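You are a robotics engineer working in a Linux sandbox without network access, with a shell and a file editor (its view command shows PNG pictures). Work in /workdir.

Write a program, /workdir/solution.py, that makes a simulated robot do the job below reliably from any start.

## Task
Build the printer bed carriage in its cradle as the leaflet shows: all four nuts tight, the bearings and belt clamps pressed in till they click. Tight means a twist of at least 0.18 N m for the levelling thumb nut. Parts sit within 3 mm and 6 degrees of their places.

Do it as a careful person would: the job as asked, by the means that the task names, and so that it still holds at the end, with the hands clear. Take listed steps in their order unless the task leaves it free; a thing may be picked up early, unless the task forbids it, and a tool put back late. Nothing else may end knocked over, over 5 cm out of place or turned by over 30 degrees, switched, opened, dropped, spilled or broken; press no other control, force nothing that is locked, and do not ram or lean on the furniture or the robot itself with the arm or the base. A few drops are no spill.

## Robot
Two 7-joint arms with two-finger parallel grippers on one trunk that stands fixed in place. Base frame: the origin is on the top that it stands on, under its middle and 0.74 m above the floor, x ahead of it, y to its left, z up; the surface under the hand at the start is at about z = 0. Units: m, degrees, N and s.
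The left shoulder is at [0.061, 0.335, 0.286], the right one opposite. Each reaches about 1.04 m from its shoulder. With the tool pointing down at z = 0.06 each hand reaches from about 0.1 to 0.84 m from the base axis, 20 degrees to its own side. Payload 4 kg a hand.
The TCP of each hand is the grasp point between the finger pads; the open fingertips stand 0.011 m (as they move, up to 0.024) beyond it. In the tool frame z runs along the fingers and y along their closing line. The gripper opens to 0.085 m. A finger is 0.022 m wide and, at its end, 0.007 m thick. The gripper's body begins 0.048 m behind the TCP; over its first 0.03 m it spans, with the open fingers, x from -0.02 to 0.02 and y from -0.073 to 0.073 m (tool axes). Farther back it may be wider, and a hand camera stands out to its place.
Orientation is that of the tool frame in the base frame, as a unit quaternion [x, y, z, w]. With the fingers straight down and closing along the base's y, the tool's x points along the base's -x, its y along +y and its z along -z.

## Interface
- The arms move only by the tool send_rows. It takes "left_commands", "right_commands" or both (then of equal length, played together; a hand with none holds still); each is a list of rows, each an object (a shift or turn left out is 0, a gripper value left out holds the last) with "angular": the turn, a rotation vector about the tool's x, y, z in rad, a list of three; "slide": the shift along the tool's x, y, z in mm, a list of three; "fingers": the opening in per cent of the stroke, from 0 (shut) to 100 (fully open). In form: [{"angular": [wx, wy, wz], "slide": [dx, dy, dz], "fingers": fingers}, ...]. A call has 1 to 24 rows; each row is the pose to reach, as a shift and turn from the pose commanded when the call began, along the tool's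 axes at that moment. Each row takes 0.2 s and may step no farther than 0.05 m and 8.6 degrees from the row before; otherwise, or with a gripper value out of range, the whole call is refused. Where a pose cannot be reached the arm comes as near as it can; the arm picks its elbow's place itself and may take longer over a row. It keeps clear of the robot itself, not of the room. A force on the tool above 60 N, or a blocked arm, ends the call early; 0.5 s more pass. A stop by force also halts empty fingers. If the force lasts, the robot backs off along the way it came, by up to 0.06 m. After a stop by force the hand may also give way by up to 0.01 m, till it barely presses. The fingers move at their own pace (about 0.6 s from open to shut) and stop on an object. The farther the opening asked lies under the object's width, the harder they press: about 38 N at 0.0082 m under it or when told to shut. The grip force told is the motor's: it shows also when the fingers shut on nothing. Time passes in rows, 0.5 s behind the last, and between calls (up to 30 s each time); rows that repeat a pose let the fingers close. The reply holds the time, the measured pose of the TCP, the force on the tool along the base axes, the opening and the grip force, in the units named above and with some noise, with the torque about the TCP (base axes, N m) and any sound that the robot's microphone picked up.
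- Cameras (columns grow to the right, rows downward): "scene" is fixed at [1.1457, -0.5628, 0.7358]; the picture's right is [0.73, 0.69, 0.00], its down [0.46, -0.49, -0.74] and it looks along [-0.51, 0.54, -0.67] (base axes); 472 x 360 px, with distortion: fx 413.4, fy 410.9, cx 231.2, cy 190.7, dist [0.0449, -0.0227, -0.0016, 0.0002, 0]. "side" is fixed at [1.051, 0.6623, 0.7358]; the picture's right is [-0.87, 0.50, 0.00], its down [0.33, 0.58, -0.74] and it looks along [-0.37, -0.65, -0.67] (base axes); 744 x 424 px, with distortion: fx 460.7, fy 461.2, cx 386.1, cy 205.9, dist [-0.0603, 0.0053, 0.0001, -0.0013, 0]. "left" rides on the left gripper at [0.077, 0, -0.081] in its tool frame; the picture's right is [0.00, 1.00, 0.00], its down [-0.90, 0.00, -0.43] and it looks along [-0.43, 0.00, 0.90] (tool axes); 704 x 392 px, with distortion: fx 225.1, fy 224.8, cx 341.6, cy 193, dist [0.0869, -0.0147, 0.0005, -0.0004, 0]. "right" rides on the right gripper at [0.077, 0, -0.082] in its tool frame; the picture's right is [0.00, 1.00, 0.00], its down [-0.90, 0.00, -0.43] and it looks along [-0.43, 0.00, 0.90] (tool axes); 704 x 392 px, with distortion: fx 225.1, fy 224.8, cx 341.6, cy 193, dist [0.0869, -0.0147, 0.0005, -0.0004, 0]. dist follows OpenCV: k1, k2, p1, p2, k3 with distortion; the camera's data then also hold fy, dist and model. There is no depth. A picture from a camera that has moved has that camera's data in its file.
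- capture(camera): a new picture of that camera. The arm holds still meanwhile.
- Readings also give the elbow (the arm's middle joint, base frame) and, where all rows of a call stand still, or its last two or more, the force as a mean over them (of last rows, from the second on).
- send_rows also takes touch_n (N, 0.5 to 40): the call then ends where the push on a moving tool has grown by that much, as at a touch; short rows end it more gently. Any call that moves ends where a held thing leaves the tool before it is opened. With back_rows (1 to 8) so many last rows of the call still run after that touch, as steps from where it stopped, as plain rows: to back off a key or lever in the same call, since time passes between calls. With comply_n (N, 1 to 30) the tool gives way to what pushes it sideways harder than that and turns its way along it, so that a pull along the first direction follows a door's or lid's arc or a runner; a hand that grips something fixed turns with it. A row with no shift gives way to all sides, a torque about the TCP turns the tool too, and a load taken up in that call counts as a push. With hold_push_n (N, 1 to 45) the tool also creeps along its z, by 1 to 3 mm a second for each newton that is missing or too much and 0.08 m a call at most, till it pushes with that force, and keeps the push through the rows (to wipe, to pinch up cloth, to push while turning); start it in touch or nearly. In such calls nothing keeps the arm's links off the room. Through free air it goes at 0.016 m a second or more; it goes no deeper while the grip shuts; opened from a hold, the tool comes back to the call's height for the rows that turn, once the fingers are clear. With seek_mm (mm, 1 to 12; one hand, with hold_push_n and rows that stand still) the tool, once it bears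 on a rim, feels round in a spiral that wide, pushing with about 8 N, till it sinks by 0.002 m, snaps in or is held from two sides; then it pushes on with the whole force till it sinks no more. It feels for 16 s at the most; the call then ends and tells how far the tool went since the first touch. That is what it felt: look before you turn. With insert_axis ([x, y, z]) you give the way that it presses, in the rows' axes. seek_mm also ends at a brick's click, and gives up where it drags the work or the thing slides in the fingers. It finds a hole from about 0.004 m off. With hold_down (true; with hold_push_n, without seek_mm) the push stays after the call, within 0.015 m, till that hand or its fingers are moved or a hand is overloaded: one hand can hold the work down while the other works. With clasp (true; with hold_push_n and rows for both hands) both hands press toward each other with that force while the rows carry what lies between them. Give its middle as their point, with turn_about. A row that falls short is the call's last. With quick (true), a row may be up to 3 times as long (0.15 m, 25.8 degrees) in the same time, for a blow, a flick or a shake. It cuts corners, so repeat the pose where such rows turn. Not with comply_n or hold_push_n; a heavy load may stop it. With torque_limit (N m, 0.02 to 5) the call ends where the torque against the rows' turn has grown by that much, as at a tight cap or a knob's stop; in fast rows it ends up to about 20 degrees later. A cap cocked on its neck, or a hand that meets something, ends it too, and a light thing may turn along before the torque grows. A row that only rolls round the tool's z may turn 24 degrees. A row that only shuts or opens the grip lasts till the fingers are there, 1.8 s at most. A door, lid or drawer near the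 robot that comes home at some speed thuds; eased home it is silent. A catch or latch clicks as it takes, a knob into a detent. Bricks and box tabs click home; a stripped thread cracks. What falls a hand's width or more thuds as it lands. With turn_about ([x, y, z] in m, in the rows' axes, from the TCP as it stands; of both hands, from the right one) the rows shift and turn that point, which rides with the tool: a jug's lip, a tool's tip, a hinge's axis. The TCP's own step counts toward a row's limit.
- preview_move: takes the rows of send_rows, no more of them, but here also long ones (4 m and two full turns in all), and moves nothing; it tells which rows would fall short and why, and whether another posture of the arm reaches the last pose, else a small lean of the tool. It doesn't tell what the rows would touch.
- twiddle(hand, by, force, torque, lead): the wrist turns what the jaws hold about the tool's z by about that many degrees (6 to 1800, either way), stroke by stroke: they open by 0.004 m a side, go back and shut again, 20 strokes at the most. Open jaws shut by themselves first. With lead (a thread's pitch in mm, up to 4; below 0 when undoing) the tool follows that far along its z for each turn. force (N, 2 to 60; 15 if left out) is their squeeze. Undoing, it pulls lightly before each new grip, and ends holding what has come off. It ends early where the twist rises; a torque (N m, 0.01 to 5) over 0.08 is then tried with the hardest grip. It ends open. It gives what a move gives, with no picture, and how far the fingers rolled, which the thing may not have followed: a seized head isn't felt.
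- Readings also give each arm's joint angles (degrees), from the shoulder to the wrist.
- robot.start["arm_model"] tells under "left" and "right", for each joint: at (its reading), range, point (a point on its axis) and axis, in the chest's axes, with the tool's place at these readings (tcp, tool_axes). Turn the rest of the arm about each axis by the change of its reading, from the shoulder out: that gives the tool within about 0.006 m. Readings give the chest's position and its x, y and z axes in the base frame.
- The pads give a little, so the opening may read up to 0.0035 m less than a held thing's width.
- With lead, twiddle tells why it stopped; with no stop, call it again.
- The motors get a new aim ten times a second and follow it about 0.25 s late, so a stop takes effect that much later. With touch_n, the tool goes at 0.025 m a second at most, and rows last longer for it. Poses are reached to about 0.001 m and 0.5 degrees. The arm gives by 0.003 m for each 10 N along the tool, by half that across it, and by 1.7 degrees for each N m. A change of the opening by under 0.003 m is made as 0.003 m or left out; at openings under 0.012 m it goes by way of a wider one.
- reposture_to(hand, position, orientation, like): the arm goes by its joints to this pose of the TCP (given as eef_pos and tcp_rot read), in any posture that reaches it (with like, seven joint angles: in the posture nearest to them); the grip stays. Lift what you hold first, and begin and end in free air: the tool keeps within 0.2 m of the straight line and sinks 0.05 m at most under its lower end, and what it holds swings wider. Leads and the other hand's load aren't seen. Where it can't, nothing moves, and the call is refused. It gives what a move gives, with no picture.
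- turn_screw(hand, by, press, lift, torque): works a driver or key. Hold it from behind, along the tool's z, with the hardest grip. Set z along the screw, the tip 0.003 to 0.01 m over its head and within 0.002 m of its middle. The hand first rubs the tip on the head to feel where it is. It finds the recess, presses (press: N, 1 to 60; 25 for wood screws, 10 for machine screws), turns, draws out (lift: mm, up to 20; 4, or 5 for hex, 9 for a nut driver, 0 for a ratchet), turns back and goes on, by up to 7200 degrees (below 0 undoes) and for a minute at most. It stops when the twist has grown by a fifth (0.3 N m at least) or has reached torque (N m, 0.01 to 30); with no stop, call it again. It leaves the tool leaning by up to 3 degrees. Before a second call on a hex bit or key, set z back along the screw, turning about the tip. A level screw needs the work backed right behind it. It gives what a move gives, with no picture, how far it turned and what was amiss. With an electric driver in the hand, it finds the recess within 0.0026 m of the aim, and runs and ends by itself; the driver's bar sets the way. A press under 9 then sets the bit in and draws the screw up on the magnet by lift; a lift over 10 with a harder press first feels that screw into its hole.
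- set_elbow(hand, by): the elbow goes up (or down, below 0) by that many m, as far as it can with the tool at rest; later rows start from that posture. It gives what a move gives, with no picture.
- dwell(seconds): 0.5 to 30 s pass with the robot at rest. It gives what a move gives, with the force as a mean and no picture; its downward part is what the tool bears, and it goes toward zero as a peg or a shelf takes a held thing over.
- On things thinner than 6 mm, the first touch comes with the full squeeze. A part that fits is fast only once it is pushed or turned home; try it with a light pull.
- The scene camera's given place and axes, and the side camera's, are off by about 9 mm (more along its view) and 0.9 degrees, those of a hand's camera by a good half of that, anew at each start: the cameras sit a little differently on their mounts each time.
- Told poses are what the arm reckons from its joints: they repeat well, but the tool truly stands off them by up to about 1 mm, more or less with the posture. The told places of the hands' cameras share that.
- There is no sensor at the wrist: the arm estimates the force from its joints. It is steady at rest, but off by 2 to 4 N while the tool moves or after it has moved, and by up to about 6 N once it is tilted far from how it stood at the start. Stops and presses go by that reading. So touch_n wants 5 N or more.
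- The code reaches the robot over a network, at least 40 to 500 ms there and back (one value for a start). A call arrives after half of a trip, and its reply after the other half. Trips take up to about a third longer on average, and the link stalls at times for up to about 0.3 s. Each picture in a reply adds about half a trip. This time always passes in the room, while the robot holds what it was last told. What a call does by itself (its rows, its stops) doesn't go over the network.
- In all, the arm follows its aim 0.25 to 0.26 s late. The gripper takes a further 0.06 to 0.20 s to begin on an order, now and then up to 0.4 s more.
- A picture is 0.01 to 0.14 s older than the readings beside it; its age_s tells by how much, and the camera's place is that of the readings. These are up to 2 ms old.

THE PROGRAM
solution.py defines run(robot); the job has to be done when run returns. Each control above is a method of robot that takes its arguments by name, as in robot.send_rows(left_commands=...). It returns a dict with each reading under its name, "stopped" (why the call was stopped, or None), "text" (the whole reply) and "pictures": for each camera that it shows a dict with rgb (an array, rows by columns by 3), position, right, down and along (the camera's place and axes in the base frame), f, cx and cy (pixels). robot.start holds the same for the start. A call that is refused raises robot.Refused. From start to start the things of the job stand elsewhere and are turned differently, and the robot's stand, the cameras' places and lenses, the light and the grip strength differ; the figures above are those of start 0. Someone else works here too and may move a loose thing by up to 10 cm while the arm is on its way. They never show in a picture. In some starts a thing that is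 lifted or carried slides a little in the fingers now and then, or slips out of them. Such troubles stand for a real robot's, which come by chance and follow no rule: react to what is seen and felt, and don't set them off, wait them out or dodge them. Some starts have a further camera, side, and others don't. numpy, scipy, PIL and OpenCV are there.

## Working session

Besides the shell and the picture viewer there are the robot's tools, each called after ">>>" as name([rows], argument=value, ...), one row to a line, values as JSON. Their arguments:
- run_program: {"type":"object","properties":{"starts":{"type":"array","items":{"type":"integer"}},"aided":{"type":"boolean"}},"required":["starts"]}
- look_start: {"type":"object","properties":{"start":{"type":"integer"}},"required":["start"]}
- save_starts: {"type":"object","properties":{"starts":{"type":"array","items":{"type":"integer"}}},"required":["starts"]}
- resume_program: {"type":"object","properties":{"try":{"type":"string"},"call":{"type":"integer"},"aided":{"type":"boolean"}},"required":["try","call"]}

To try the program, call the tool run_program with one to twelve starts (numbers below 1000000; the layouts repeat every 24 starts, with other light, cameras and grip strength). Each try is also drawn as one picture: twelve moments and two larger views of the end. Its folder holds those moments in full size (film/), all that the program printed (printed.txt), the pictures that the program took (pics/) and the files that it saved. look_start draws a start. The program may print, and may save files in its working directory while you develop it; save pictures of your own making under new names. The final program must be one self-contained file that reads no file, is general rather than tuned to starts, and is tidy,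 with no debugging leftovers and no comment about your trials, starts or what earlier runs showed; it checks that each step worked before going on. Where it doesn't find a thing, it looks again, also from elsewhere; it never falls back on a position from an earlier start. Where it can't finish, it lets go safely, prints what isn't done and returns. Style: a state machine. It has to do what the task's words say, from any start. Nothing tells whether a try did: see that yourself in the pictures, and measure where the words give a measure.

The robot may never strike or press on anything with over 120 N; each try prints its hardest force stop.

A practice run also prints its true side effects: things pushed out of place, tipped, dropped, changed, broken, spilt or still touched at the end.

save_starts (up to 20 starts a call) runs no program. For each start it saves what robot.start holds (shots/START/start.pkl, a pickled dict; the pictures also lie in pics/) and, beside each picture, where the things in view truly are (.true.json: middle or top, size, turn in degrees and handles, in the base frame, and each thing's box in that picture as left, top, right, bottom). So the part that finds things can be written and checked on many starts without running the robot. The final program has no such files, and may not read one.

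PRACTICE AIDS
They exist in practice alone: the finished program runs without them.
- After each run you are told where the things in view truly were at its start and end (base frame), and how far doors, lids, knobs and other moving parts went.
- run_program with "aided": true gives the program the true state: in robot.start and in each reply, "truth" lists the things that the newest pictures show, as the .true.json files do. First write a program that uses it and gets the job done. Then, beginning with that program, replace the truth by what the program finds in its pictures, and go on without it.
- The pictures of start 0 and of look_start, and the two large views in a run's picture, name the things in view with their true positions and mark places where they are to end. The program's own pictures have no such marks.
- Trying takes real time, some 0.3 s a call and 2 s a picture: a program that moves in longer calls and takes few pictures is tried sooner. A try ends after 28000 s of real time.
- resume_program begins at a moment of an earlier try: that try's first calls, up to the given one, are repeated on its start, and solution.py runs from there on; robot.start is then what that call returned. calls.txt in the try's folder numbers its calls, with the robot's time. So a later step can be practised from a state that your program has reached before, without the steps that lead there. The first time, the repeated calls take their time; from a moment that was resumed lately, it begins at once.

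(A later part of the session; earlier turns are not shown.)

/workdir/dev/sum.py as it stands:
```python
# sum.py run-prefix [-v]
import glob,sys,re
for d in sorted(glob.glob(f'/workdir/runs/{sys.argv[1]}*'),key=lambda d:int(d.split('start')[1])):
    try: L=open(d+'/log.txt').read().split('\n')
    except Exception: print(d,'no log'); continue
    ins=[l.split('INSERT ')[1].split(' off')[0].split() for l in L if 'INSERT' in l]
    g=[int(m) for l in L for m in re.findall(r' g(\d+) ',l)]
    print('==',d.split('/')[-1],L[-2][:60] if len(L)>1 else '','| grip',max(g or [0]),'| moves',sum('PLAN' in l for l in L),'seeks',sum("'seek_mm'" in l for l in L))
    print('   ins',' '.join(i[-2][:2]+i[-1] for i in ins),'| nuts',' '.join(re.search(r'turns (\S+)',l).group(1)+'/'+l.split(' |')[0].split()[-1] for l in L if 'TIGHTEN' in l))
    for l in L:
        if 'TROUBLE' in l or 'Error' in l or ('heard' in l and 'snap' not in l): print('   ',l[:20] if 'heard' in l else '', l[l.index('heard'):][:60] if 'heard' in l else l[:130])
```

>>> run_program(starts=[25,27,29,37,39,42,46,55,57,58], aided=true)

```text
start 25: the program ran to its end; ended at 2925 s after 1333 calls; force stops 0; side effects: none; picture: runs/026_start25/film.png
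truly, at the start (base frame, m): heated bed middle [0.749, -0.397, 0.017], turned -1.0 degrees; levelling spring middle [0.525, -0.349, 0.01], turned 124.0 degrees; levelling spring middle [0.624, -0.308, 0.01], turned 102.0 degrees; levelling spring middle [0.449, -0.33, 0.01], turned 16.0 degrees; levelling spring middle [0.732, -0.532, 0.01], turned -65.0 degrees; carriage plate middle [0.819, 0.166, 0.009], turned 90.0 degrees; levelling thumb nut middle [0.604, -0.142, 0.007], turned 63.0 degrees; levelling thumb nut middle [0.689, 0.094, 0.007], turned -45.0 degrees; levelling thumb nut middle [0.56, -0.047, 0.007], turned 29.0 degrees; levelling thumb nut middle [0.691, 0.344, 0.007], turned 138.0 degrees; linear bearing middle [0.54, -0.119, 0.008], turned 161.0 degrees; belt clamp middle [0.47, -0.15, 0.008], turned 128.0 degrees; linear bearing middle [0.689, -0.142, 0.018], turned 142.0 degrees; belt clamp middle [0.676, 0.174, 0.008], turned -43.0 degrees; bearing rest middle [0.555, -0.295, 0.006], turned 90.0 degrees; leaflet middle [0.334, -0.075, 0.133], turned 90.0 degrees
truly, at the end (base frame, m): heated bed middle [0.74, -0.08, 0.027], turned 89.0 degrees; levelling spring middle [0.802, -0.165, 0.023], turned -148.0 degrees; levelling spring middle [0.676, -0.164, 0.023], turned 25.0 degrees; levelling spring middle [0.804, 0.005, 0.023], turned 76.0 degrees; levelling spring middle [0.678, 0.007, 0.023], turned -79.0 degrees; carriage plate middle [0.74, -0.079, 0.042], turned 89.0 degrees; levelling thumb nut middle [0.804, 0.004, 0.043], turned -20.0 degrees; levelling thumb nut middle [0.381, 0.297, 0.015], turned 164.0 degrees; levelling thumb nut middle [0.802, -0.166, 0.043], turned -57.0 degrees; levelling thumb nut middle [0.678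, 0.006, 0.043], turned 109.0 degrees; linear bearing middle [0.54, -0.119, 0.008], turned 161.0 degrees; belt clamp middle [0.47, -0.15, 0.008], turned 128.0 degrees; linear bearing middle [0.622, -0.014, 0.012], turned 160.0 degrees; belt clamp middle [0.676, 0.174, 0.008], turned -43.0 degrees; small stock carton middle [0.31, 0.56, 0.045], turned 87.0 degrees; small stock carton middle [0.31, 0.32, 0.045], turned 90.0 degrees
Not done: thumb nut, 3 of 4 fitted.
Not done: linear bearing, 0 of 2 fitted.
Not done: belt clamp, 0 of 2 fitted.

start 27: the program ran to its end; ended at 2459 s after 1153 calls; force stops 0; side effects: none; picture: runs/026_start27/film.png
truly, at the start (base frame, m): heated bed middle [0.762, -0.301, 0.017], turned 99.0 degrees; levelling spring middle [0.499, -0.328, 0.01], turned -110.0 degrees; levelling spring middle [0.747, -0.161, 0.01], turned -67.0 degrees; levelling spring middle [0.533, -0.013, 0.01], turned 179.0 degrees; levelling spring middle [0.584, 0.035, 0.01], turned 130.0 degrees; carriage plate middle [0.722, 0.193, 0.009], turned -7.0 degrees; levelling thumb nut middle [0.465, -0.11, 0.007], turned 132.0 degrees; levelling thumb nut middle [0.806, 0.002, 0.007], turned 175.0 degrees; levelling thumb nut middle [0.487, -0.002, 0.007], turned 95.0 degrees; levelling thumb nut middle [0.792, 0.343, 0.007], turned -63.0 degrees; linear bearing middle [0.605, -0.305, 0.008], turned 104.0 degrees; belt clamp middle [0.515, 0.218, 0.008], turned -77.0 degrees; linear bearing middle [0.575, -0.121, 0.008], turned 91.0 degrees; belt clamp middle [0.446, 0.347, 0.008], turned -88.0 degrees; leaflet middle [0.292, -0.027, 0.133], turned 89.0 degrees; bearing rest middle [0.505, -0.245, 0.006], turned 90.0 degrees
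truly, at the end (base frame, m): heated bed middle [0.69, -0.03, 0.027], turned 89.0 degrees; levelling spring middle [0.626, -0.115, 0.023], turned -174.0 degrees; levelling spring middle [0.753, -0.116, 0.023], turned -173.0 degrees; levelling spring middle [0.628, 0.055, 0.023], turned 90.0 degrees; levelling spring middle [0.755, 0.054, 0.023], turned 114.0 degrees; carriage plate middle [0.691, -0.03, 0.042], turned 89.0 degrees; levelling thumb nut middle [0.752, -0.116, 0.043], turned 35.0 degrees; levelling thumb nut middle [0.754, 0.054, 0.043], turned 157.0 degrees; levelling thumb nut middle [0.628, 0.056, 0.043], turned 44.0 degrees; levelling thumb nut middle [0.626, -0.114, 0.043], turned -173.0 degrees; linear bearing middle [0.647, -0.03, 0.048], turned 89.0 degrees; belt clamp middle [0.515, 0.218, 0.008], turned -77.0 degrees; linear bearing middle [0.687, -0.126, 0.021], turned 4.0 degrees; belt clamp middle [0.446, 0.347, 0.008], turned -88.0 degrees; small stock carton middle [0.26, 0.61, 0.045], turned 87.0 degrees; small stock carton middle [0.26, 0.37, 0.045], turned 90.0 degrees
Not done: linear bearing, 1 of 2 fitted.
Not done: belt clamp, 0 of 2 fitted.

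start 29: the program ran to its end; ended at 4885 s after 2348 calls; force stops 0; side effects: none; picture: runs/026_start29/film.png
truly, at the start (base frame, m): heated bed middle [0.764, -0.263, 0.017], turned -15.0 degrees; levelling spring middle [0.55, -0.013, 0.01], turned -81.0 degrees; levelling spring middle [0.567, -0.18, 0.01], turned -28.0 degrees; levelling spring middle [0.616, -0.18, 0.01], turned 70.0 degrees; levelling spring middle [0.684, -0.433, 0.01], turned 9.0 degrees; carriage plate middle [0.72, 0.32, 0.009], turned 92.0 degrees; levelling thumb nut middle [0.587, 0.336, 0.007], turned 155.0 degrees; levelling thumb nut middle [0.555, 0.054, 0.007], turned 14.0 degrees; levelling thumb nut middle [0.448, 0.226, 0.007], turned -4.0 degrees; levelling thumb nut middle [0.483, 0.281, 0.007], turned -93.0 degrees; linear bearing middle [0.743, -0.013, 0.018], turned -173.0 degrees; belt clamp middle [0.642, 0.177, 0.008], turned 166.0 degrees; linear bearing middle [0.527, -0.31, 0.008], turned -178.0 degrees; belt clamp middle [0.725, 0.133, 0.008], turned 168.0 degrees; leaflet middle [0.39, -0.072, 0.133], turned 89.0 degrees; bearing rest middle [0.555, -0.245, 0.006], turned 90.0 degrees
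truly, at the end (base frame, m): heated bed middle [0.74, -0.03, 0.027], turned -90.0 degrees; levelling spring middle [0.678, 0.055, 0.023], turned -169.0 degrees; levelling spring middle [0.803, 0.054, 0.023], turned -58.0 degrees; levelling spring middle [0.801, -0.115, 0.023], turned -26.0 degrees; levelling spring middle [0.675, -0.113, 0.023], turned -66.0 degrees; carriage plate middle [0.74, -0.03, 0.042], turned 89.0 degrees; levelling thumb nut middle [0.587, 0.336, 0.007], turned 155.0 degrees; levelling thumb nut middle [0.803, -0.114, 0.044], turned -176.0 degrees; levelling thumb nut middle [0.448, 0.226, 0.007], turned -4.0 degrees; levelling thumb nut middle [0.483, 0.281, 0.007], turned -93.0 degrees; linear bearing middle [0.639, 0.174, 0.008], turned -168.0 degrees; belt clamp middle [0.639, 0.194, 0.008], turned 167.0 degrees; linear bearing middle [0.527, -0.31, 0.008], turned -178.0 degrees; belt clamp middle [0.725, 0.133, 0.008], turned 168.0 degrees; small stock carton middle [0.31, 0.61, 0.045], turned 87.0 degrees; small stock carton middle [0.31, 0.37, 0.045], turned 90.0 degrees
Not done: thumb nut, 0 of 4 fitted.
Not done: linear bearing, 0 of 2 fitted.
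Not done: belt clamp, 0 of 2 fitted.

start 37: the program ran to its end; ended at 3318 s after 1420 calls; force stops 0; side effects: none; picture: runs/026_start37/film.png
truly, at the start (base frame, m): heated bed middle [0.734, -0.333, 0.017], turned 0.0 degrees; levelling spring middle [0.472, -0.234, 0.01], turned 130.0 degrees; levelling spring middle [0.539, -0.153, 0.01], turned -149.0 degrees; levelling spring middle [0.823, -0.115, 0.01], turned -70.0 degrees; levelling spring middle [0.582, -0.375, 0.01], turned 82.0 degrees; carriage plate middle [0.753, 0.178, 0.009], turned 146.0 degrees; levelling thumb nut middle [0.658, 0.34, 0.007], turned -22.0 degrees; levelling thumb nut middle [0.479, -0.023, 0.007], turned 51.0 degrees; levelling thumb nut middle [0.559, 0.233, 0.007], turned -122.0 degrees; levelling thumb nut middle [0.544, 0.105, 0.007], turned 95.0 degrees; linear bearing middle [0.669, -0.476, 0.008], turned 153.0 degrees; belt clamp middle [0.573, -0.104, 0.008], turned 82.0 degrees; linear bearing middle [0.567, -0.235, 0.008], turned -161.0 degrees; belt clamp middle [0.557, 0.018, 0.008], turned -19.0 degrees; leaflet middle [0.307, -0.16, 0.133], turned 89.0 degrees; bearing rest middle [0.505, -0.295, 0.006], turned 90.0 degrees
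truly, at the end (base frame, m): heated bed middle [0.69, -0.08, 0.027], turned -91.0 degrees; levelling spring middle [0.628, 0.005, 0.023], turned 145.0 degrees; levelling spring middle [0.627, -0.165, 0.023], turned 137.0 degrees; levelling spring middle [0.753, -0.166, 0.023], turned -115.0 degrees; carriage plate middle [0.69, -0.08, 0.042], turned 89.0 degrees; levelling thumb nut middle [0.754, 0.004, 0.043], turned -21.0 degrees; levelling thumb nut middle [0.752, -0.166, 0.043], turned -43.0 degrees; levelling thumb nut middle [0.628, 0.006, 0.043], turned 177.0 degrees; levelling thumb nut middle [0.626, -0.164, 0.043], turned 80.0 degrees; linear bearing middle [0.626, -0.124, 0.021], turned -117.0 degrees; belt clamp middle [0.573, -0.104, 0.008], turned 82.0 degrees; linear bearing middle [0.646, -0.08, 0.048], turned -91.0 degrees; belt clamp middle [0.557, 0.018, 0.008], turned -19.0 degrees; small stock carton middle [0.26, 0.56, 0.045], turned 87.0 degrees; tapered face pane middle [0.568, 0.726, 0.08], turned 86.0 degrees; small stock carton middle [0.26, 0.32, 0.045], turned 90.0 degrees
Not done: linear bearing, 1 of 2 fitted.
Not done: belt clamp, 0 of 2 fitted.

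start 39: the program ran to its end; ended at 2501 s after 1231 calls; force stops 0; side effects: none; picture: runs/026_start39/film.png
truly, at the start (base frame, m): heated bed middle [0.77, -0.295, 0.017], turned -95.0 degrees; levelling spring middle [0.671, -0.123, 0.01], turned 154.0 degrees; levelling spring middle [0.543, -0.009, 0.01], turned 32.0 degrees; levelling spring middle [0.59, -0.253, 0.01], turned -103.0 degrees; levelling spring middle [0.745, -0.136, 0.01], turned 127.0 degrees; carriage plate middle [0.721, 0.254, 0.009], turned 106.0 degrees; levelling thumb nut middle [0.454, -0.081, 0.007], turned -130.0 degrees; levelling thumb nut middle [0.657, 0.413, 0.007], turned -152.0 degrees; levelling thumb nut middle [0.568, 0.12, 0.007], turned -119.0 degrees; levelling thumb nut middle [0.502, 0.28, 0.007], turned -34.0 degrees; linear bearing middle [0.547, -0.309, 0.008], turned -37.0 degrees; belt clamp middle [0.436, 0.265, 0.008], turned 1.0 degrees; linear bearing middle [0.716, 0.03, 0.018], turned 66.0 degrees; belt clamp middle [0.477, 0.068, 0.008], turned -114.0 degrees; leaflet middle [0.302, 0.003, 0.133], turned 91.0 degrees; bearing rest middle [0.505, -0.195, 0.006], turned 90.0 degrees
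truly, at the end (base frame, m): heated bed middle [0.69, 0.02, 0.027], turned -91.0 degrees; levelling spring middle [0.626, -0.065, 0.023], turned 78.0 degrees; levelling spring middle [0.628, 0.105, 0.023], turned -57.0 degrees; levelling spring middle [0.752, -0.066, 0.023], turned 179.0 degrees; levelling spring middle [0.755, 0.104, 0.023], turned 82.0 degrees; carriage plate middle [0.69, 0.02, 0.042], turned 89.0 degrees; levelling thumb nut middle [0.732, -0.28, 0.015], turned -68.0 degrees; levelling thumb nut middle [0.754, 0.104, 0.043], turned 124.0 degrees; levelling thumb nut middle [0.628, 0.106, 0.043], turned -172.0 degrees; levelling thumb nut middle [0.752, -0.066, 0.043], turned -46.0 degrees; linear bearing middle [0.547, -0.309, 0.008], turned -37.0 degrees; belt clamp middle [0.436, 0.265, 0.008], turned 1.0 degrees; linear bearing middle [0.471, 0.161, 0.008], turned 0.0 degrees; belt clamp middle [0.477, 0.068, 0.008], turned -114.0 degrees; small stock carton middle [0.26, 0.66, 0.045], turned 87.0 degrees; small stock carton middle [0.26, 0.42, 0.045], turned 90.0 degrees
Not done: thumb nut, 3 of 4 fitted.
Not done: linear bearing, 0 of 2 fitted.
Not done: belt clamp, 0 of 2 fitted.

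start 42: the program ran to its end; ended at 6681 s after 2716 calls; force stops 0; side effects: none; picture: runs/026_start42/film.png
truly, at the start (base frame, m): heated bed middle [0.726, -0.258, 0.017], turned -167.0 degrees; levelling spring middle [0.566, -0.322, 0.01], turned -110.0 degrees; levelling spring middle [0.569, -0.251, 0.01], turned 80.0 degrees; levelling spring middle [0.624, 0.047, 0.01], turned 97.0 degrees; levelling spring middle [0.521, 0.051, 0.01], turned 6.0 degrees; carriage plate middle [0.77, 0.286, 0.009], turned -149.0 degrees; levelling thumb nut middle [0.616, -0.001, 0.007], turned 112.0 degrees; levelling thumb nut middle [0.429, 0.306, 0.007], turned -177.0 degrees; levelling thumb nut middle [0.517, 0.268, 0.007], turned 96.0 degrees; levelling thumb nut middle [0.613, 0.517, 0.007], turned 6.0 degrees; linear bearing middle [0.55, 0.189, 0.008], turned -166.0 degrees; belt clamp middle [0.568, 0.305, 0.008], turned -43.0 degrees; linear bearing middle [0.543, -0.392, 0.008], turned 64.0 degrees; belt clamp middle [0.521, 0.105, 0.008], turned -172.0 degrees; leaflet middle [0.342, -0.008, 0.133], turned 88.0 degrees; bearing rest middle [0.555, -0.195, 0.006], turned 90.0 degrees
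truly, at the end (base frame, m): heated bed middle [0.741, 0.02, 0.027], turned -90.0 degrees; levelling spring middle [0.678, -0.065, 0.023], turned -124.0 degrees; levelling spring middle [0.678, 0.106, 0.023], turned 34.0 degrees; levelling spring middle [0.805, 0.105, 0.023], turned 21.0 degrees; levelling spring middle [0.805, -0.065, 0.023], turned -81.0 degrees; carriage plate middle [0.742, 0.02, 0.042], turned -90.0 degrees; levelling thumb nut middle [0.803, -0.065, 0.043], turned 138.0 degrees; levelling thumb nut middle [0.678, 0.106, 0.043], turned -180.0 degrees; levelling thumb nut middle [0.677, -0.064, 0.043], turned -124.0 degrees; levelling thumb nut middle [0.804, 0.105, 0.043], turned -111.0 degrees; linear bearing middle [0.55, 0.189, 0.008], turned -166.0 degrees; belt clamp middle [0.568, 0.305, 0.008], turned -43.0 degrees; linear bearing middle [0.543, -0.392, 0.008], turned 64.0 degrees; belt clamp middle [0.521, 0.105, 0.008], turned -172.0 degrees; small stock carton middle [0.31, 0.66, 0.045], turned 87.0 degrees; small stock carton middle [0.31, 0.42, 0.045], turned 90.0 degrees
Not done: thumb nut, 3 of 4 fitted.
Not done: linear bearing, 0 of 2 fitted.
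Not done: belt clamp, 0 of 2 fitted.

start 46: the program ran to its end; ended at 2436 s after 1101 calls; force stops 0; side effects: none; picture: runs/026_start46/film.png
truly, at the start (base frame, m): heated bed middle [0.711, -0.228, 0.017], turned 97.0 degrees; levelling spring middle [0.39, -0.013, 0.01], turned -36.0 degrees; levelling spring middle [0.532, -0.334, 0.01], turned -51.0 degrees; levelling spring middle [0.58, -0.307, 0.01], turned -62.0 degrees; levelling spring middle [0.389, 0.108, 0.01], turned 58.0 degrees; carriage plate middle [0.712, 0.354, 0.009], turned -85.0 degrees; levelling thumb nut middle [0.434, -0.016, 0.007], turned 87.0 degrees; levelling thumb nut middle [0.404, 0.342, 0.007], turned 58.0 degrees; levelling thumb nut middle [0.563, 0.196, 0.007], turned 40.0 degrees; levelling thumb nut middle [0.451, 0.127, 0.007], turned -177.0 degrees; linear bearing middle [0.58, -0.148, 0.008], turned -135.0 degrees; belt clamp middle [0.51, -0.026, 0.008], turned 35.0 degrees; linear bearing middle [0.382, -0.181, 0.012], turned 7.0 degrees; belt clamp middle [0.597, 0.4, 0.008], turned 5.0 degrees; bearing rest middle [0.436, -0.151, 0.006], turned 96.0 degrees; leaflet middle [0.244, -0.005, 0.133], turned 89.0 degrees
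truly, at the end (base frame, m): heated bed middle [0.64, 0.02, 0.027], turned 89.0 degrees; levelling spring middle [0.578, 0.107, 0.023], turned -126.0 degrees; levelling spring middle [0.705, 0.105, 0.023], turned -97.0 degrees; levelling spring middle [0.703, -0.066, 0.023], turned -152.0 degrees; levelling spring middle [0.576, -0.064, 0.023], turned -1.0 degrees; carriage plate middle [0.64, 0.02, 0.042], turned -91.0 degrees; levelling thumb nut middle [0.702, -0.066, 0.043], turned -16.0 degrees; levelling thumb nut middle [0.578, 0.106, 0.043], turned -109.0 degrees; levelling thumb nut middle [0.681, 0.113, 0.028], turned -95.0 degrees; levelling thumb nut middle [0.704, 0.104, 0.043], turned 98.0 degrees; linear bearing middle [0.58, -0.148, 0.008], turned -135.0 degrees; belt clamp middle [0.51, -0.026, 0.008], turned 35.0 degrees; linear bearing middle [0.382, -0.181, 0.012], turned 7.0 degrees; belt clamp middle [0.597, 0.4, 0.008], turned 5.0 degrees; small stock carton middle [0.21, 0.66, 0.045], turned 87.0 degrees; small stock carton middle [0.21, 0.42, 0.045], turned 90.0 degrees
Not done: thumb nut, 3 of 4 fitted.
Not done: linear bearing, 0 of 2 fitted.
Not done: belt clamp, 0 of 2 fitted.

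start 55: the program ran to its end; ended at 5599 s after 2564 calls; force stops 0; side effects: none; picture: runs/026_start55/film.png
truly, at the start (base frame, m): heated bed middle [0.331, -0.945, 0.017], turned 129.0 degrees; levelling spring middle [0.084, -0.903, 0.01], turned -117.0 degrees; levelling spring middle [0.265, -0.744, 0.01], turned -19.0 degrees; levelling spring middle [0.173, -0.743, 0.01], turned 169.0 degrees; carriage plate middle [0.335, -0.323, 0.009], turned -99.0 degrees; levelling thumb nut middle [0.186, -0.375, 0.007], turned -93.0 degrees; levelling thumb nut middle [0.121, -0.219, 0.007], turned -25.0 degrees; levelling thumb nut middle [0.259, -0.153, 0.007], turned 145.0 degrees; levelling thumb nut middle [0.151, -0.104, 0.007], turned -162.0 degrees; linear bearing middle [0.292, -0.685, 0.017], turned 111.0 degrees; belt clamp middle [0.411, -0.572, 0.008], turned 1.0 degrees; linear bearing middle [0.165, -0.868, 0.008], turned -108.0 degrees; belt clamp middle [0.11, -0.47, 0.008], turned -84.0 degrees; back strap middle [0.281, 0.079, 0.009], turned 178.0 degrees; tapered face pane middle [0.168, 0.226, 0.08], turned 86.0 degrees; grooved chin rail middle [0.393, 0.235, 0.007], turned 93.0 degrees
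truly, at the end (base frame, m): heated bed middle [0.29, -0.58, 0.027], turned 89.0 degrees; levelling spring middle [0.354, -0.495, 0.023], turned -149.0 degrees; levelling spring middle [0.226, -0.664, 0.023], turned -108.0 degrees; levelling spring middle [0.228, -0.493, 0.023], turned 124.0 degrees; carriage plate middle [0.29, -0.579, 0.042], turned -91.0 degrees; levelling thumb nut middle [0.226, -0.664, 0.043], turned -170.0 degrees; levelling thumb nut middle [0.352, -0.666, 0.043], turned -148.0 degrees; levelling thumb nut middle [0.228, -0.494, 0.043], turned 60.0 degrees; levelling thumb nut middle [0.354, -0.496, 0.043], turned 110.0 degrees; linear bearing middle [0.131, -0.998, 0.008], turned 0.0 degrees; belt clamp middle [0.411, -0.572, 0.008], turned 1.0 degrees; linear bearing middle [0.165, -0.868, 0.008], turned -108.0 degrees; belt clamp middle [0.11, -0.47, 0.008], turned -84.0 degrees
Not done: thumb nut, 3 of 4 fitted.
Not done: linear bearing, 0 of 2 fitted.
Not done: belt clamp, 0 of 2 fitted.

start 57: the program ran to its end; ended at 2482 s after 1273 calls; force stops 0; side effects: none; picture: runs/026_start57/film.png
truly, at the start (base frame, m): heated bed middle [0.783, -0.279, 0.017], turned 11.0 degrees; levelling spring middle [0.726, -0.131, 0.01], turned -30.0 degrees; levelling spring middle [0.575, -0.079, 0.01], turned 13.0 degrees; levelling spring middle [0.494, -0.008, 0.01], turned 163.0 degrees; levelling spring middle [0.493, 0.151, 0.01], turned -23.0 degrees; carriage plate middle [0.744, 0.405, 0.009], turned -81.0 degrees; levelling thumb nut middle [0.582, 0.226, 0.007], turned -171.0 degrees; levelling thumb nut middle [0.562, 0.003, 0.007], turned -155.0 degrees; levelling thumb nut middle [0.663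, 0.551, 0.007], turned -91.0 degrees; levelling thumb nut middle [0.534, 0.344, 0.007], turned 169.0 degrees; linear bearing middle [0.877, -0.111, 0.008], turned -34.0 degrees; belt clamp middle [0.663, 0.211, 0.008], turned -45.0 degrees; linear bearing middle [0.522, 0.204, 0.008], turned 128.0 degrees; belt clamp middle [0.712, 0.26, 0.008], turned -108.0 degrees; leaflet middle [0.351, 0.0, 0.133], turned 91.0 degrees; small stock carton middle [0.31, 0.47, 0.045], turned 90.0 degrees
truly, at the end (base frame, m): heated bed middle [0.74, 0.07, 0.027], turned -90.0 degrees; levelling spring middle [0.677, -0.014, 0.023], turned -61.0 degrees; levelling spring middle [0.803, -0.015, 0.023], turned 73.0 degrees; levelling spring middle [0.678, 0.155, 0.023], turned 73.0 degrees; levelling spring middle [0.803, 0.156, 0.023], turned 66.0 degrees; carriage plate middle [0.74, 0.071, 0.042], turned -90.0 degrees; levelling thumb nut middle [0.803, 0.155, 0.043], turned -126.0 degrees; levelling thumb nut middle [0.803, -0.015, 0.043], turned 63.0 degrees; levelling thumb nut middle [0.677, -0.015, 0.043], turned -66.0 degrees; levelling thumb nut middle [0.677, 0.155, 0.043], turned 127.0 degrees; linear bearing middle [0.784, 0.071, 0.048], turned -90.0 degrees; belt clamp middle [0.74, 0.048, 0.047], turned -90.0 degrees; linear bearing middle [0.696, 0.071, 0.048], turned -90.0 degrees; belt clamp middle [0.74, 0.094, 0.047], turned -90.0 degrees; small stock carton middle [0.31, 0.47, 0.045], turned 90.0 degrees; small stock carton middle [0.31, 0.71, 0.045], turned 87.0 degrees
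The bed carriage is built.

start 58: the program ran to its end; ended at 2349 s after 994 calls; force stops 0; side effects: none; picture: runs/026_start58/film.png
truly, at the start (base frame, m): heated bed middle [0.74, -0.341, 0.017], turned -1.0 degrees; levelling spring middle [0.521, -0.108, 0.01], turned -70.0 degrees; levelling spring middle [0.439, -0.116, 0.01], turned 74.0 degrees; levelling spring middle [0.803, -0.19, 0.01], turned 105.0 degrees; levelling spring middle [0.518, -0.454, 0.01], turned -6.0 degrees; carriage plate middle [0.73, 0.262, 0.009], turned -56.0 degrees; levelling thumb nut middle [0.548, 0.15, 0.007], turned -7.0 degrees; levelling thumb nut middle [0.663, 0.095, 0.007], turned -60.0 degrees; levelling thumb nut middle [0.477, 0.36, 0.007], turned -108.0 degrees; levelling thumb nut middle [0.54, 0.327, 0.007], turned -6.0 degrees; linear bearing middle [0.744, -0.056, 0.018], turned 82.0 degrees; belt clamp middle [0.438, 0.041, 0.008], turned 122.0 degrees; linear bearing middle [0.49, -0.204, 0.008], turned -16.0 degrees; belt clamp middle [0.749, 0.094, 0.008], turned -64.0 degrees; bearing rest middle [0.505, -0.295, 0.006], turned 90.0 degrees; leaflet middle [0.294, -0.149, 0.133], turned 89.0 degrees
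truly, at the end (base frame, m): heated bed middle [0.69, -0.08, 0.027], turned 89.0 degrees; levelling spring middle [0.626, -0.163, 0.023], turned 18.0 degrees; levelling spring middle [0.754, 0.004, 0.023], turned 43.0 degrees; levelling spring middle [0.628, 0.007, 0.023], turned -167.0 degrees; levelling spring middle [0.751, -0.167, 0.023], turned -53.0 degrees; carriage plate middle [0.69, -0.08, 0.042], turned -91.0 degrees; levelling thumb nut middle [0.642, 0.548, 0.012], turned -32.0 degrees; levelling thumb nut middle [0.626, -0.165, 0.043], turned -44.0 degrees; levelling thumb nut middle [0.628, 0.005, 0.043], turned -138.0 degrees; levelling thumb nut middle [0.752, -0.166, 0.043], turned -40.0 degrees; linear bearing middle [0.58, 0.069, 0.008], turned 33.0 degrees; belt clamp middle [0.438, 0.041, 0.008], turned 122.0 degrees; linear bearing middle [0.49, -0.204, 0.008], turned -16.0 degrees; belt clamp middle [0.749, 0.094, 0.008], turned -64.0 degrees; small stock carton middle [0.26, 0.56, 0.045], turned 87.0 degrees; tapered face pane middle [0.568, 0.726, 0.08], turned 86.0 degrees
Not done: thumb nut, 3 of 4 fitted.
Not done: linear bearing, 0 of 2 fitted.
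Not done: belt clamp, 0 of 2 fitted.
```

```bash
cd /workdir && python3 dev/sum.py 026 | cut -c1-200; grep -h TIGHTEN runs/026_start{29,42,55}/log.txt | cut -c1-420
```

```text
== 026_start25 [1333 2925s] END rss 241 cpu 124 | grip 38 | moves 11 seeks 0
   ins be-0.3 sp-0.0 sp-0.6 sp-0.2 sp0.1 pl0.7 nu-0.0 nu0.2 nu-0.1 | nuts 7.2/33 7.2/36 7.2/21
     [85 192s] TROUBLE injected drop
    [600 1286s] send_row heard': 'thud'}
     [600 1286s] TROUBLE injected drop
     [843 1787s] TROUBLE no thumb nut is in sight
     [904 1927s] TROUBLE no thumb nut is in sight
     [965 2066s] TROUBLE no thumb nut is in sight
     [1026 2206s] TROUBLE no thumb nut is in sight
     [1087 2349s] TROUBLE no thumb nut is in sight
     [1148 2490s] TROUBLE no thumb nut is in sight
     [1209 2632s] TROUBLE no thumb nut is in sight
     [1270 2773s] TROUBLE no thumb nut is in sight
     [1331 2914s] TROUBLE no thumb nut is in sight
== 026_start27 [1153 2459s] END rss 270 cpu 71 | grip 34 | moves 15 seeks 1
   ins be0.1 sp-0.0 sp-0.2 sp-0.0 sp-0.5 pl0.4 nu-0.0 nu-0.4 nu-0.4 nu-0.2 be-0.3 | nuts 7.2/28 7.2/33 7.2/31 7.2/16
     [91 178s] TROUBLE the levelling spring is not where it should be
     [530 1092s] TROUBLE injected drop
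     [702 1466s] TROUBLE the left arm did not arrive: stopped in row 16 (left hand): the held thing left the tool; the commanded pose i
    [914 1920s] send_row heard': 'thud'}
     [914 1920s] TROUBLE injected drop
     [942 1979s] TROUBLE the linear bearing is not where it should be
     [972 2047s] TROUBLE the linear bearing is not where it should be
     [1000 2111s] TROUBLE the linear bearing is not where it should be
     [1030 2179s] TROUBLE the linear bearing is not where it should be
     [1060 2246s] TROUBLE the linear bearing is not where it should be
     [1090 2313s] TROUBLE the linear bearing is not where it should be
     [1120 2381s] TROUBLE the linear bearing is not where it should be
     [1150 2448s] TROUBLE the linear bearing is not where it should be
== 026_start29 [2348 4885s] END rss 256 cpu 82 | grip 41 | moves 11 seeks 0
   ins be-0.6 sp0.2 sp0.1 sp0.4 sp-0.1 pl0.4 nu-2.6 | nuts 11.5/-2 11.5/0 11.5/-1 11.5/1 11.5/-0 11.5/-2 11.5/0 11.5/-2
     [78 172s] TROUBLE injected drop
     [118 261s] TROUBLE the right arm did not arrive: stopped in row 2 (right hand): the held thing left the tool; the commanded pose i
     [335 653s] TROUBLE injected drop
     [630 1280s] TROUBLE a nut does not get tight
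     [874 1788s] TROUBLE a nut does not get tight
     [1119 2303s] TROUBLE a nut does not get tight
     [1363 2811s] TROUBLE a nut does not get tight
     [1608 3320s] TROUBLE a nut does not get tight
     [1854 3833s] TROUBLE a nut does not get tight
     [2101 4362s] TROUBLE a nut does not get tight
     [2343 4871s] TROUBLE a nut does not get tight
== 026_start37 [1420 3318s] END rss 241 cpu 85 | grip 32 | moves 14 seeks 0
   ins be-0.0 sp-0.2 sp-0.2 sp0.0 sp0.1 pl1.3 nu-0.5 nu0.2 nu0.4 nu-0.0 be-0.0 | nuts 7.2/30 7.2/34 7.2/40 7.2/30
     [491 1139s] TROUBLE injected drop
    [819 1918s] send_row heard': 'thud'}
     [819 1918s] TROUBLE injected drop
     [928 2154s] TROUBLE no linear bearing is in sight
     [990 2299s] TROUBLE no linear bearing is in sight
     [1050 2441s] TROUBLE no linear bearing is in sight
     [1112 2588s] TROUBLE no linear bearing is in sight
     [1172 2729s] TROUBLE no linear bearing is in sight
     [1232 2871s] TROUBLE no linear bearing is in sight
     [1294 3016s] TROUBLE no linear bearing is in sight
     [1356 3161s] TROUBLE no linear bearing is in sight
     [1418 3308s] TROUBLE no linear bearing is in sight
== 026_start39 [1231 2501s] END rss 238 cpu 93 | grip 32 | moves 11 seeks 0
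   ins be0.2 sp-0.5 sp-0.4 sp0.0 sp0.2 pl0.6 nu-0.1 nu-0.0 nu0.1 | nuts 7.2/36 7.2/19 7.2/24
     [298 535s] TROUBLE injected drop
     [757 1506s] TROUBLE no thumb nut is in sight
     [816 1629s] TROUBLE no thumb nut is in sight
     [875 1751s] TROUBLE no thumb nut is in sight
     [934 1874s] TROUBLE no thumb nut is in sight
     [993 1998s] TROUBLE no thumb nut is in sight
     [1052 2121s] TROUBLE no thumb nut is in sight
     [1111 2245s] TROUBLE no thumb nut is in sight
     [1170 2368s] TROUBLE no thumb nut is in sight
     [1229 2492s] TROUBLE no thumb nut is in sight
== 026_start42 [2716 6681s] END rss 237 cpu 78 | grip 41 | moves 14 seeks 0
   ins be-0.2 sp-0.1 sp-0.1 sp0.0 sp0.0 pl0.6 nu0.5 nu0.2 nu-0.2 nu-2.2 | nuts 7.2/28 7.2/37 7.2/29 11.5/2 11.5/0 11.5/-3 11.5/-1 11.5/-4 11.5/1 11.5/-6 11.5/4 11.5/0
     [124 267s] TROUBLE the fingers missed the levelling spring
     [257 538s] TROUBLE the left arm did not arrive: stopped in row 4 (left hand): the held thing left the tool; the commanded pose is 
     [583 1327s] TROUBLE injected drop
     [1012 2305s] TROUBLE a nut does not get tight
     [1225 2848s] TROUBLE a nut does not get tight
     [1439 3395s] TROUBLE a nut does not get tight
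     [1652 3940s] TROUBLE a nut does not get tight
     [1864 4483s] TROUBLE a nut does not get tight
     [2075 5026s] TROUBLE a nut does not get tight
     [2287 5572s] TROUBLE a nut does not get tight
     [2500 6123s] TROUBLE a nut does not get tight
     [2711 6667s] TROUBLE a nut does not get tight
== 026_start46 [1101 2435s] END rss 225 cpu 89 | grip 40 | moves 10 seeks 0
   ins be0.3 sp0.1 sp-0.4 sp0.2 sp-0.1 pl0.2 nu0.2 nu-0.1 nu0.1 | nuts 7.2/38 7.2/42 7.2/34
    [610 1348s] send_row heard': 'thud'}
     [610 1348s] TROUBLE injected drop
     [673 1478s] TROUBLE no thumb nut is in sight
     [734 1614s] TROUBLE no thumb nut is in sight
     [795 1748s] TROUBLE no thumb nut is in sight
     [856 1883s] TROUBLE no thumb nut is in sight
     [917 2018s] TROUBLE no thumb nut is in sight
     [978 2154s] TROUBLE no thumb nut is in sight
     [1039 2290s] TROUBLE no thumb nut is in sight
     [1100 2426s] TROUBLE no thumb nut is in sight
== 026_start55 [2564 5599s] END rss 196 cpu 61 | grip 34 | moves 14 seeks 1
   ins be0.3 sp0.2 sp0.0 sp-0.5 sp-0.1 pl0.5 nu-0.1 nu-0.3 nu0.1 nu-4.6 | nuts 7.2/26 7.2/31 7.2/28 11.5/-2 11.5/-4 11.5/2 11.5/-1 11.5/-3 11.5/-6 11.5/2 11.5/-3 11.5/3
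    [400 740s] send_rows heard': 'thud'}
     [400 740s] TROUBLE injected drop
     [892 1830s] TROUBLE a nut does not get tight
     [1100 2291s] TROUBLE a nut does not get tight
     [1310 2761s] TROUBLE a nut does not get tight
     [1520 3234s] TROUBLE a nut does not get tight
     [1727 3706s] TROUBLE a nut does not get tight
     [1933 4176s] TROUBLE a nut does not get tight
     [2143 4651s] TROUBLE a nut does not get tight
     [2354 5124s] TROUBLE a nut does not get tight
     [2560 5590s] TROUBLE a nut does not get tight
== 026_start57 [1273 2482s] END rss 238 cpu 57 | grip 38 | moves 24 seeks 2
   ins be0.1 sp-0.2 sp-0.1 sp-0.1 sp-0.2 pl0.4 nu0.1 nu0.3 nu0.2 nu0.1 be-0.1 be0.0 cl1.1 cl-0.1 | nuts 7.2/29 7.2/28 7.2/26 7.2/26
     [112 210s] TROUBLE the levelling spring is not where it should be
     [738 1424s] TROUBLE injected drop
     [930 1819s] TROUBLE injected drop
     [1186 2303s] TROUBLE injected drop
== 026_start58 [994 2349s] END rss 227 cpu 68 | grip 45 | moves 22 seeks 0
   ins be0.4 sp-0.2 sp-0.2 sp-0.2 sp-0.2 pl0.6 nu-0.5 nu0.3 nu0.2 | nuts 7.2/43 7.2/44 7.2/36
    [83 194s] send_rows  heard': 'thud'}
     [83 194s] TROUBLE injected drop
    [407 905s] send_rows heard': 'thud'}
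     [407 905s] TROUBLE injected drop
     [731 1715s] TROUBLE the fingers met something beside the thumb nut
     [766 1796s] TROUBLE the fingers met something beside the thumb nut
     [801 1878s] TROUBLE the fingers met something beside the thumb nut
     [831 1951s] TROUBLE the thumb nut has moved
     [862 2028s] TROUBLE the fingers met something beside the thumb nut
     [895 2106s] TROUBLE the fingers met something beside the thumb nut
     [928 2185s] TROUBLE the fingers met something beside the thumb nut
     [959 2260s] TROUBLE the thumb nut has moved
     [990 2338s] TROUBLE the fingers met something beside the thumb nut
[630 1280s] TIGHTEN right span 90 turns 11.5 twist 1 -1 0 7 16 3 -10 13 7 -15 0 1 6 -10 8 8 1 6 5 5 -7 -1 0 15 2 1 -3 19 7s 6s -12s 9s 1s 6s 16 2 -15 -2 -2 -6 12 7 -10 -7 1s 7s -5s 4s 14s -6s 14 13 5 1 -5 -1 5 -4 0 13 -1s -11s -3s 3s -5s -4s 1 7 mean -2 |
[874 1788s] TIGHTEN right span 90 turns 11.5 twist 10 29 2 6 -3 2 0 3 -8 -4 -3 1 1 1 -3 -3 -2 -6 -1 7 -16 -3 7 -7 -21 -2 6 -4 11s -3s -2s -11s -6s 5s -4 -5 7 -4 24 -6 -5 10 -9 -1 -1s 9s 10s 1s 0s -3s -4 -1 -3 16 -7 -3 9 -1 18 -2 12s 5s 0s -8s -7s 2s 14 -4 mean 0 |
[1119 2303s] TIGHTEN right span 90 turns 11.5 twist -1 -19 8 7 10 1 6 -8 -4 6 12 -3 -1 -1 11 -2 4 0 4 -11 0 17 -6 4 -8 11 1 12 0s -7s -12s 8s 1s -1s 1 -11 3 -5 10 19 22 -9 1 -6 -5s 0s -11s 5s 9s 5s 3 14 6 5 9 11 0 -10 -2 -4 -2s -16s -8s 0s 2s 2s -3 0 mean -1 |
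[1363 2811s] TIGHTEN right span 90 turns 11.5 twist -7 -5 11 -29 4 3 -2 4 0 3 8 -6 8 13 1 17 0 1 2 3 -5 2 3 -6 -2 5 8 4 0s 0s -8s 14s 2s 3s 6 -3 5 1 9 -4 -3 -1 8 -5 -4s 5s 0s -22s 9s -1s 5 -5 2 4 -1 9 5 -1 -7 2 1s 7s -2s -5s -6s 4s -2 3 mean 1 |
[1608 3320s] TIGHTEN right span 90 turns 11.5 twist -10 -4 -3 19 4 -15 0 -8 8 3 -2 7 -4 -9 -2 -3 -9 8 8 6 0 6 9 0 4 0 2 12 -1s -1s -7s -2s 0s -5s -5 -2 4 -12 -11 -10 18 -4 -5 10 5s -1s 19s 6s 1s 6s -2 5 14 -7 -19 -4 15 -4 9 4 2s -3s -8s -6s -3s 9s 8 -9 mean -0 |
[1854 3833s] TIGHTEN right span 90 turns 11.5 twist 2 -15 15 6 -2 -1 -9 6 -6 0 10 -1 2 -7 2 -8 4 10 15 0 1 1 8 -2 -8 -6 3 7 -9s -2s -12s 6s 1s -2s 3 -4 0 -4 -6 -3 -7 3 6 -14 0s -1s 2s 6s -2s 0s -14 -1 4 -3 11 -16 -8 9 6 -12 2s -9s -5s 6s -4s 0s 0 1 mean -2 |
[2101 4362s] TIGHTEN right span 90 turns 11.5 twist -1 3 3 4 9 4 -7 -9 5 -8 10 9 3 -8 3 -1 3 13 -4 12 3 -3 -1 0 -2 8 9 -4 11s -3s 8s -9s -2s 3s 17 -4 -5 -20 -4 -3 19 -12 7 4 -3s -1s -2s -1s -9s 2s -9 -6 9 5 3 3 -16 -3 4 -2 -12s 3s -7s 5s 4s 14s -8 -8 mean 0 |
[2343 4871s] TIGHTEN right span 90 turns 11.5 twist -2 -2 -1 2 -3 -18 1 -12 -6 18 -2 -1 5 3 1 9 8 -1 1 2 -6 3 8 -5 2 16 -2 5 -7s 0s -1s 4s 3s -8s 2 -2 5 -5 -7 -6 2 1 6 5 0s 5s 5s 11s 6s -15s -2 1 -12 13 6 -15 -4 18 -12 5 -10s 1s 8s 3s -5s -8s 10 -8 mean -2 |
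[449 995s] TIGHTEN right span 90 turns 7.2 twist -19 16 -12 -15 -5 0 4 -2 -7 10 -9 13 -3 6 4 -15 -2 -3 2 -5 0 -7 -11 1 39 12 23 22 41s 25s 15s 15s 40s 31s 59 54 mean 28 |
[567 1296s] TIGHTEN left span 120 turns 7.2 twist 3 4 0 2 7 8 -1 1 2 -11 14 0 2 -6 -2 -13 -8 0 18 14 7 47s 41s 46s 27s 31s 32s 26 8 mean 37 |
[786 1773s] TIGHTEN left span 60 turns 7.2 twist 1 15 -14 -5 26 3 -6 -6 10 1 8 -10 -20 10 0 3 14 -2 9 -19 -5 5 2 2 10 0 15 0 -3 -6 -1 7 -3 41 23 -5 37 23 40 21 29 29 46s 23s 24s 27s 30s 25s 41 38 mean 29 |
[1012 2305s] TIGHTEN right span 120 turns 11.5 twist -7 10 3 -6 4 -2 22 0 -26 -15 11 -5 -14 -6 9 10 -9 -2 13 17 -9 -4s -1s 13s 4s -1s -10s 2 -18 -2 3 3 -6 0 -10 -14s -1s -3s 6s 10s 3s -3 -4 -6 -1 4 2 7 11 -1s -5s 11s 6s -3s -4s -6 10 mean 2 |
[1225 2848s] TIGHTEN right span 120 turns 11.5 twist 2 -3 0 -7 2 6 -18 5 9 -1 1 -3 9 16 -10 13 11 -4 -5 9 -2 3s 1s -9s -9s -8s 0s 0 -3 -4 -14 -5 -2 -2 8 -5s 2s -1s 6s 5s 13s -7 -9 -12 -11 5 19 -5 2 -3s -14s 0s 10s -6s -4s -1 7 mean 0 |
[1439 3395s] TIGHTEN right span 120 turns 11.5 twist 4 -2 16 0 -2 -6 8 -4 -8 -4 10 1 -1 -12 -3 12 0 -14 17 8 -12 11s 1s -5s 4s -5s -4s -11 13 -3 -2 -8 9 4 9 7s -10s 9s 7s -3s -6s -4 -3 10 8 1 -1 6 -15 -8s -4s 12s 4s 7s -27s -10 -6 mean -3 |
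[1652 3940s] TIGHTEN right span 120 turns 11.5 twist 3 10 2 -1 1 -3 2 -3 -3 2 -4 4 -4 -9 3 4 -9 -13 -4 5 -2 0s 2s -15s -5s 1s -9s 9 9 9 2 -13 -13 4 -2 3s 6s -1s -5s -1s -2s 12 -8 2 6 -10 11 -5 18 4s -7s 5s -20s 13s -3s 4 -1 mean -1 |
[1864 4483s] TIGHTEN right span 120 turns 11.5 twist 3 -3 15 7 0 1 -12 6 -8 -5 1 2 18 3 3 2 2 1 1 -4 -2 0s -2s -3s -27s -5s -9s 10 6 16 -12 6 -5 5 -4 -4s 11s 18s -3s -14s -4s -4 -7 14 11 -12 8 13 -4 -8s -3s -18s 2s 18s -5s -6 -11 mean -4 |
[2075 5026s] TIGHTEN right span 120 turns 11.5 twist 10 2 -16 -4 -7 3 -10 9 8 7 5 2 -8 -1 10 10 -8 0 -4 2 1 6s -1s -11s -10s 11s 0s -7 -10 0 0 6 3 11 17 -1s 3s -12s -2s -15s 8s 8 2 -6 -6 6 2 3 -8 3s 2s 2s 7s 5s -5s -1 4 mean 1 |
[2287 5572s] TIGHTEN right span 120 turns 11.5 twist -3 11 -4 0 -7 3 -6 5 -6 -1 4 -2 -13 -15 -2 -15 4 2 7 15 -1 -20s -8s -2s 12s 8s 13s 16 -3 -1 15 4 -20 -2 3 -2s -12s 0s -6s -8s -7s 2 -10 4 -2 3 8 -5 -1 -2s -15s 0s -1s -14s -2s -1 3 mean -6 |
[2500 6123s] TIGHTEN right span 120 turns 11.5 twist -14 -4 13 6 0 10 3 -6 13 2 4 -4 4 -7 9 -4 -3 -7 1 5 -7 1s 4s 8s 2s -22s -4s 1 7 8 2 4 -18 -8 -2 -7s -4s -16s 0s 10s -3s -5 -5 -5 14 -5 6 -1 1 3s 5s -5s 14s -4s 8s 4 18 mean 4 |
[2711 6667s] TIGHTEN right span 120 turns 11.5 twist -6 1 6 12 -2 -9 8 1 14 5 3 3 -6 -3 -3 -6 0 -1 -3 0 4 5s 15s -12s -14s -1s -4s -11 20 7 -2 3 11 4 -1 1s -1s -13s -9s 3s -4s 10 14 -1 18 22 -7 3 3 2s -2s 0s 6s -5s 4s -9 12 mean 0 |
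[382 715s] TIGHTEN right span 120 turns 7.2 twist -7 -3 0 7 -18 1 4 2 -12 5 5 0 -4 -2 7 7 2 11 24 17 19 42s 29s 34s 22s 27s 1s 3 22 mean 26 |
[572 1111s] TIGHTEN right span 120 turns 7.2 twist 0 -2 -5 16 1 -2 1 -9 2 -10 -14 0 10 11 6 -27 2 15 14 9 8 23s 37s 35s 39s 18s 34s 24 -2 mean 31 |
[689 1384s] TIGHTEN right span 120 turns 7.2 twist 3 2 1 6 2 1 4 0 5 2 -1 3 4 3 4 4 3 1 30 34 39 35s 10s 16s 28s 45s 31s 40 34 mean 28 |
[892 1830s] TIGHTEN right span 120 turns 11.5 twist 0 10 3 3 0 -4 -6 -2 1 -2 1 -2 2 3 2 -3 4 12 3 0 -11 4s -5s -3s 6s 16s 8s 0 -11 -14 0 1 2 0 -1 -5s 10s -14s -1s -2s -4s 4 -1 2 16 0 13 -1 -2 -2s 10s -1s -9s -7s -3s 7 -6 mean -2 |
[1100 2291s] TIGHTEN right span 120 turns 11.5 twist 0 0 -1 1 14 0 5 -8 16 -1 -7 0 0 1 -8 -3 -1 -10 3 -7 1 -2s -2s -6s -1s 8s -11s 0 -10 5 2 -7 7 -8 9 2s 4s -14s -3s 4s -10s 8 -16 -6 -2 3 -13 0 0 -7s -12s 1s -2s -1s -5s -5 -8 mean -4 |
[1310 2761s] TIGHTEN right span 120 turns 11.5 twist 5 0 4 -2 7 -1 -5 -7 -9 -7 3 -2 -4 1 -17 -7 7 -8 7 13 9 3s 11s -2s 7s -16s -4s 9 -18 2 -11 16 1 -4 -12 0s 3s -15s -13s -3s 12s 5 3 0 1 -3 10 -4 3 0s 1s 5s 2s -5s 1s -1 -2 mean 2 |
[1520 3234s] TIGHTEN right span 120 turns 11.5 twist -4 -2 1 -4 -3 -1 5 -4 -4 -1 10 4 4 0 6 -8 -6 4 -3 6 -1 2s -5s 1s 13s 1s -11s 0 6 -2 4 -2 -3 3 -4 14s 4s -4s -15s 2s 16s -5 17 -6 -8 1 -1 5 6 -12s -1s -4s -17s 10s -1s 3 9 mean -1 |
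[1727 3706s] TIGHTEN right span 120 turns 11.5 twist 4 -3 -1 0 5 2 1 3 1 -5 -2 -5 -5 1 3 8 -1 0 -7 1 2 7s -9s -3s -11s 7s -4s 1 4 -1 1 5 1 12 3 -5s 3s -2s 6s -6s 3s -12 5 2 2 -1 -5 3 1 -14s 6s 1s -5s -8s 0s 7 3 mean -3 |
[1933 4176s] TIGHTEN right span 120 turns 11.5 twist 6 -1 -6 3 3 1 -2 6 -1 -2 3 -8 1 -3 2 0 -5 3 -12 -1 -5 3s -3s 4s -22s -10s 4s 10 13 -2 -5 0 1 -8 6 4s 6s 6s -2s 0s -12s -6 -22 7 6 2 3 3 1 6s -4s -2s -13s -3s -19s 6 1 mean -6 |
[2143 4651s] TIGHTEN right span 120 turns 11.5 twist 5 1 3 1 7 2 6 -1 4 -6 -1 -1 -3 6 0 1 -5 0 4 6 -4 13s -2s 14s 6s -9s 18s -7 -12 -2 2 1 12 2 1 -4s 2s 1s -1s 3s 6s 0 -9 -3 2 1 1 9 -7 -14s 12s -7s -3s -1s 20s 9 -4 mean 2 |
[2354 5124s] TIGHTEN right span 120 turns 11.5 twist 0 -6 -4 -16 7 -4 -5 -2 -5 11 -5 -7 -7 0 0 9 -2 -11 -7 -2 15 8s -1s 3s 17s -9s 10s -4 -4 -1 3 1 -6 2 -13 -11s 7s 2s 7s -8s 4s 6 -4 3 -1 3 -8 0 -10 1s -7s -4s -3s 6s -17s -6 1 mean -3 |
[2560 5590s] TIGHTEN right span 120 turns 11.5 twist -4 -5 4 6 4 6 -4 -3 -12 -6 -11 -4 4 -4 1 -8 -1 -8 -19 16 -4 -8s -4s -9s 0s 6s 3s -15 -3 2 15 5 10 9 -4 1s 6s 11s -7s 5s 9s -10 -13 -10 -10 -10 -5 31 -2 -7s -2s -2s 6s 15s 3s 4 18 mean 3 |
```

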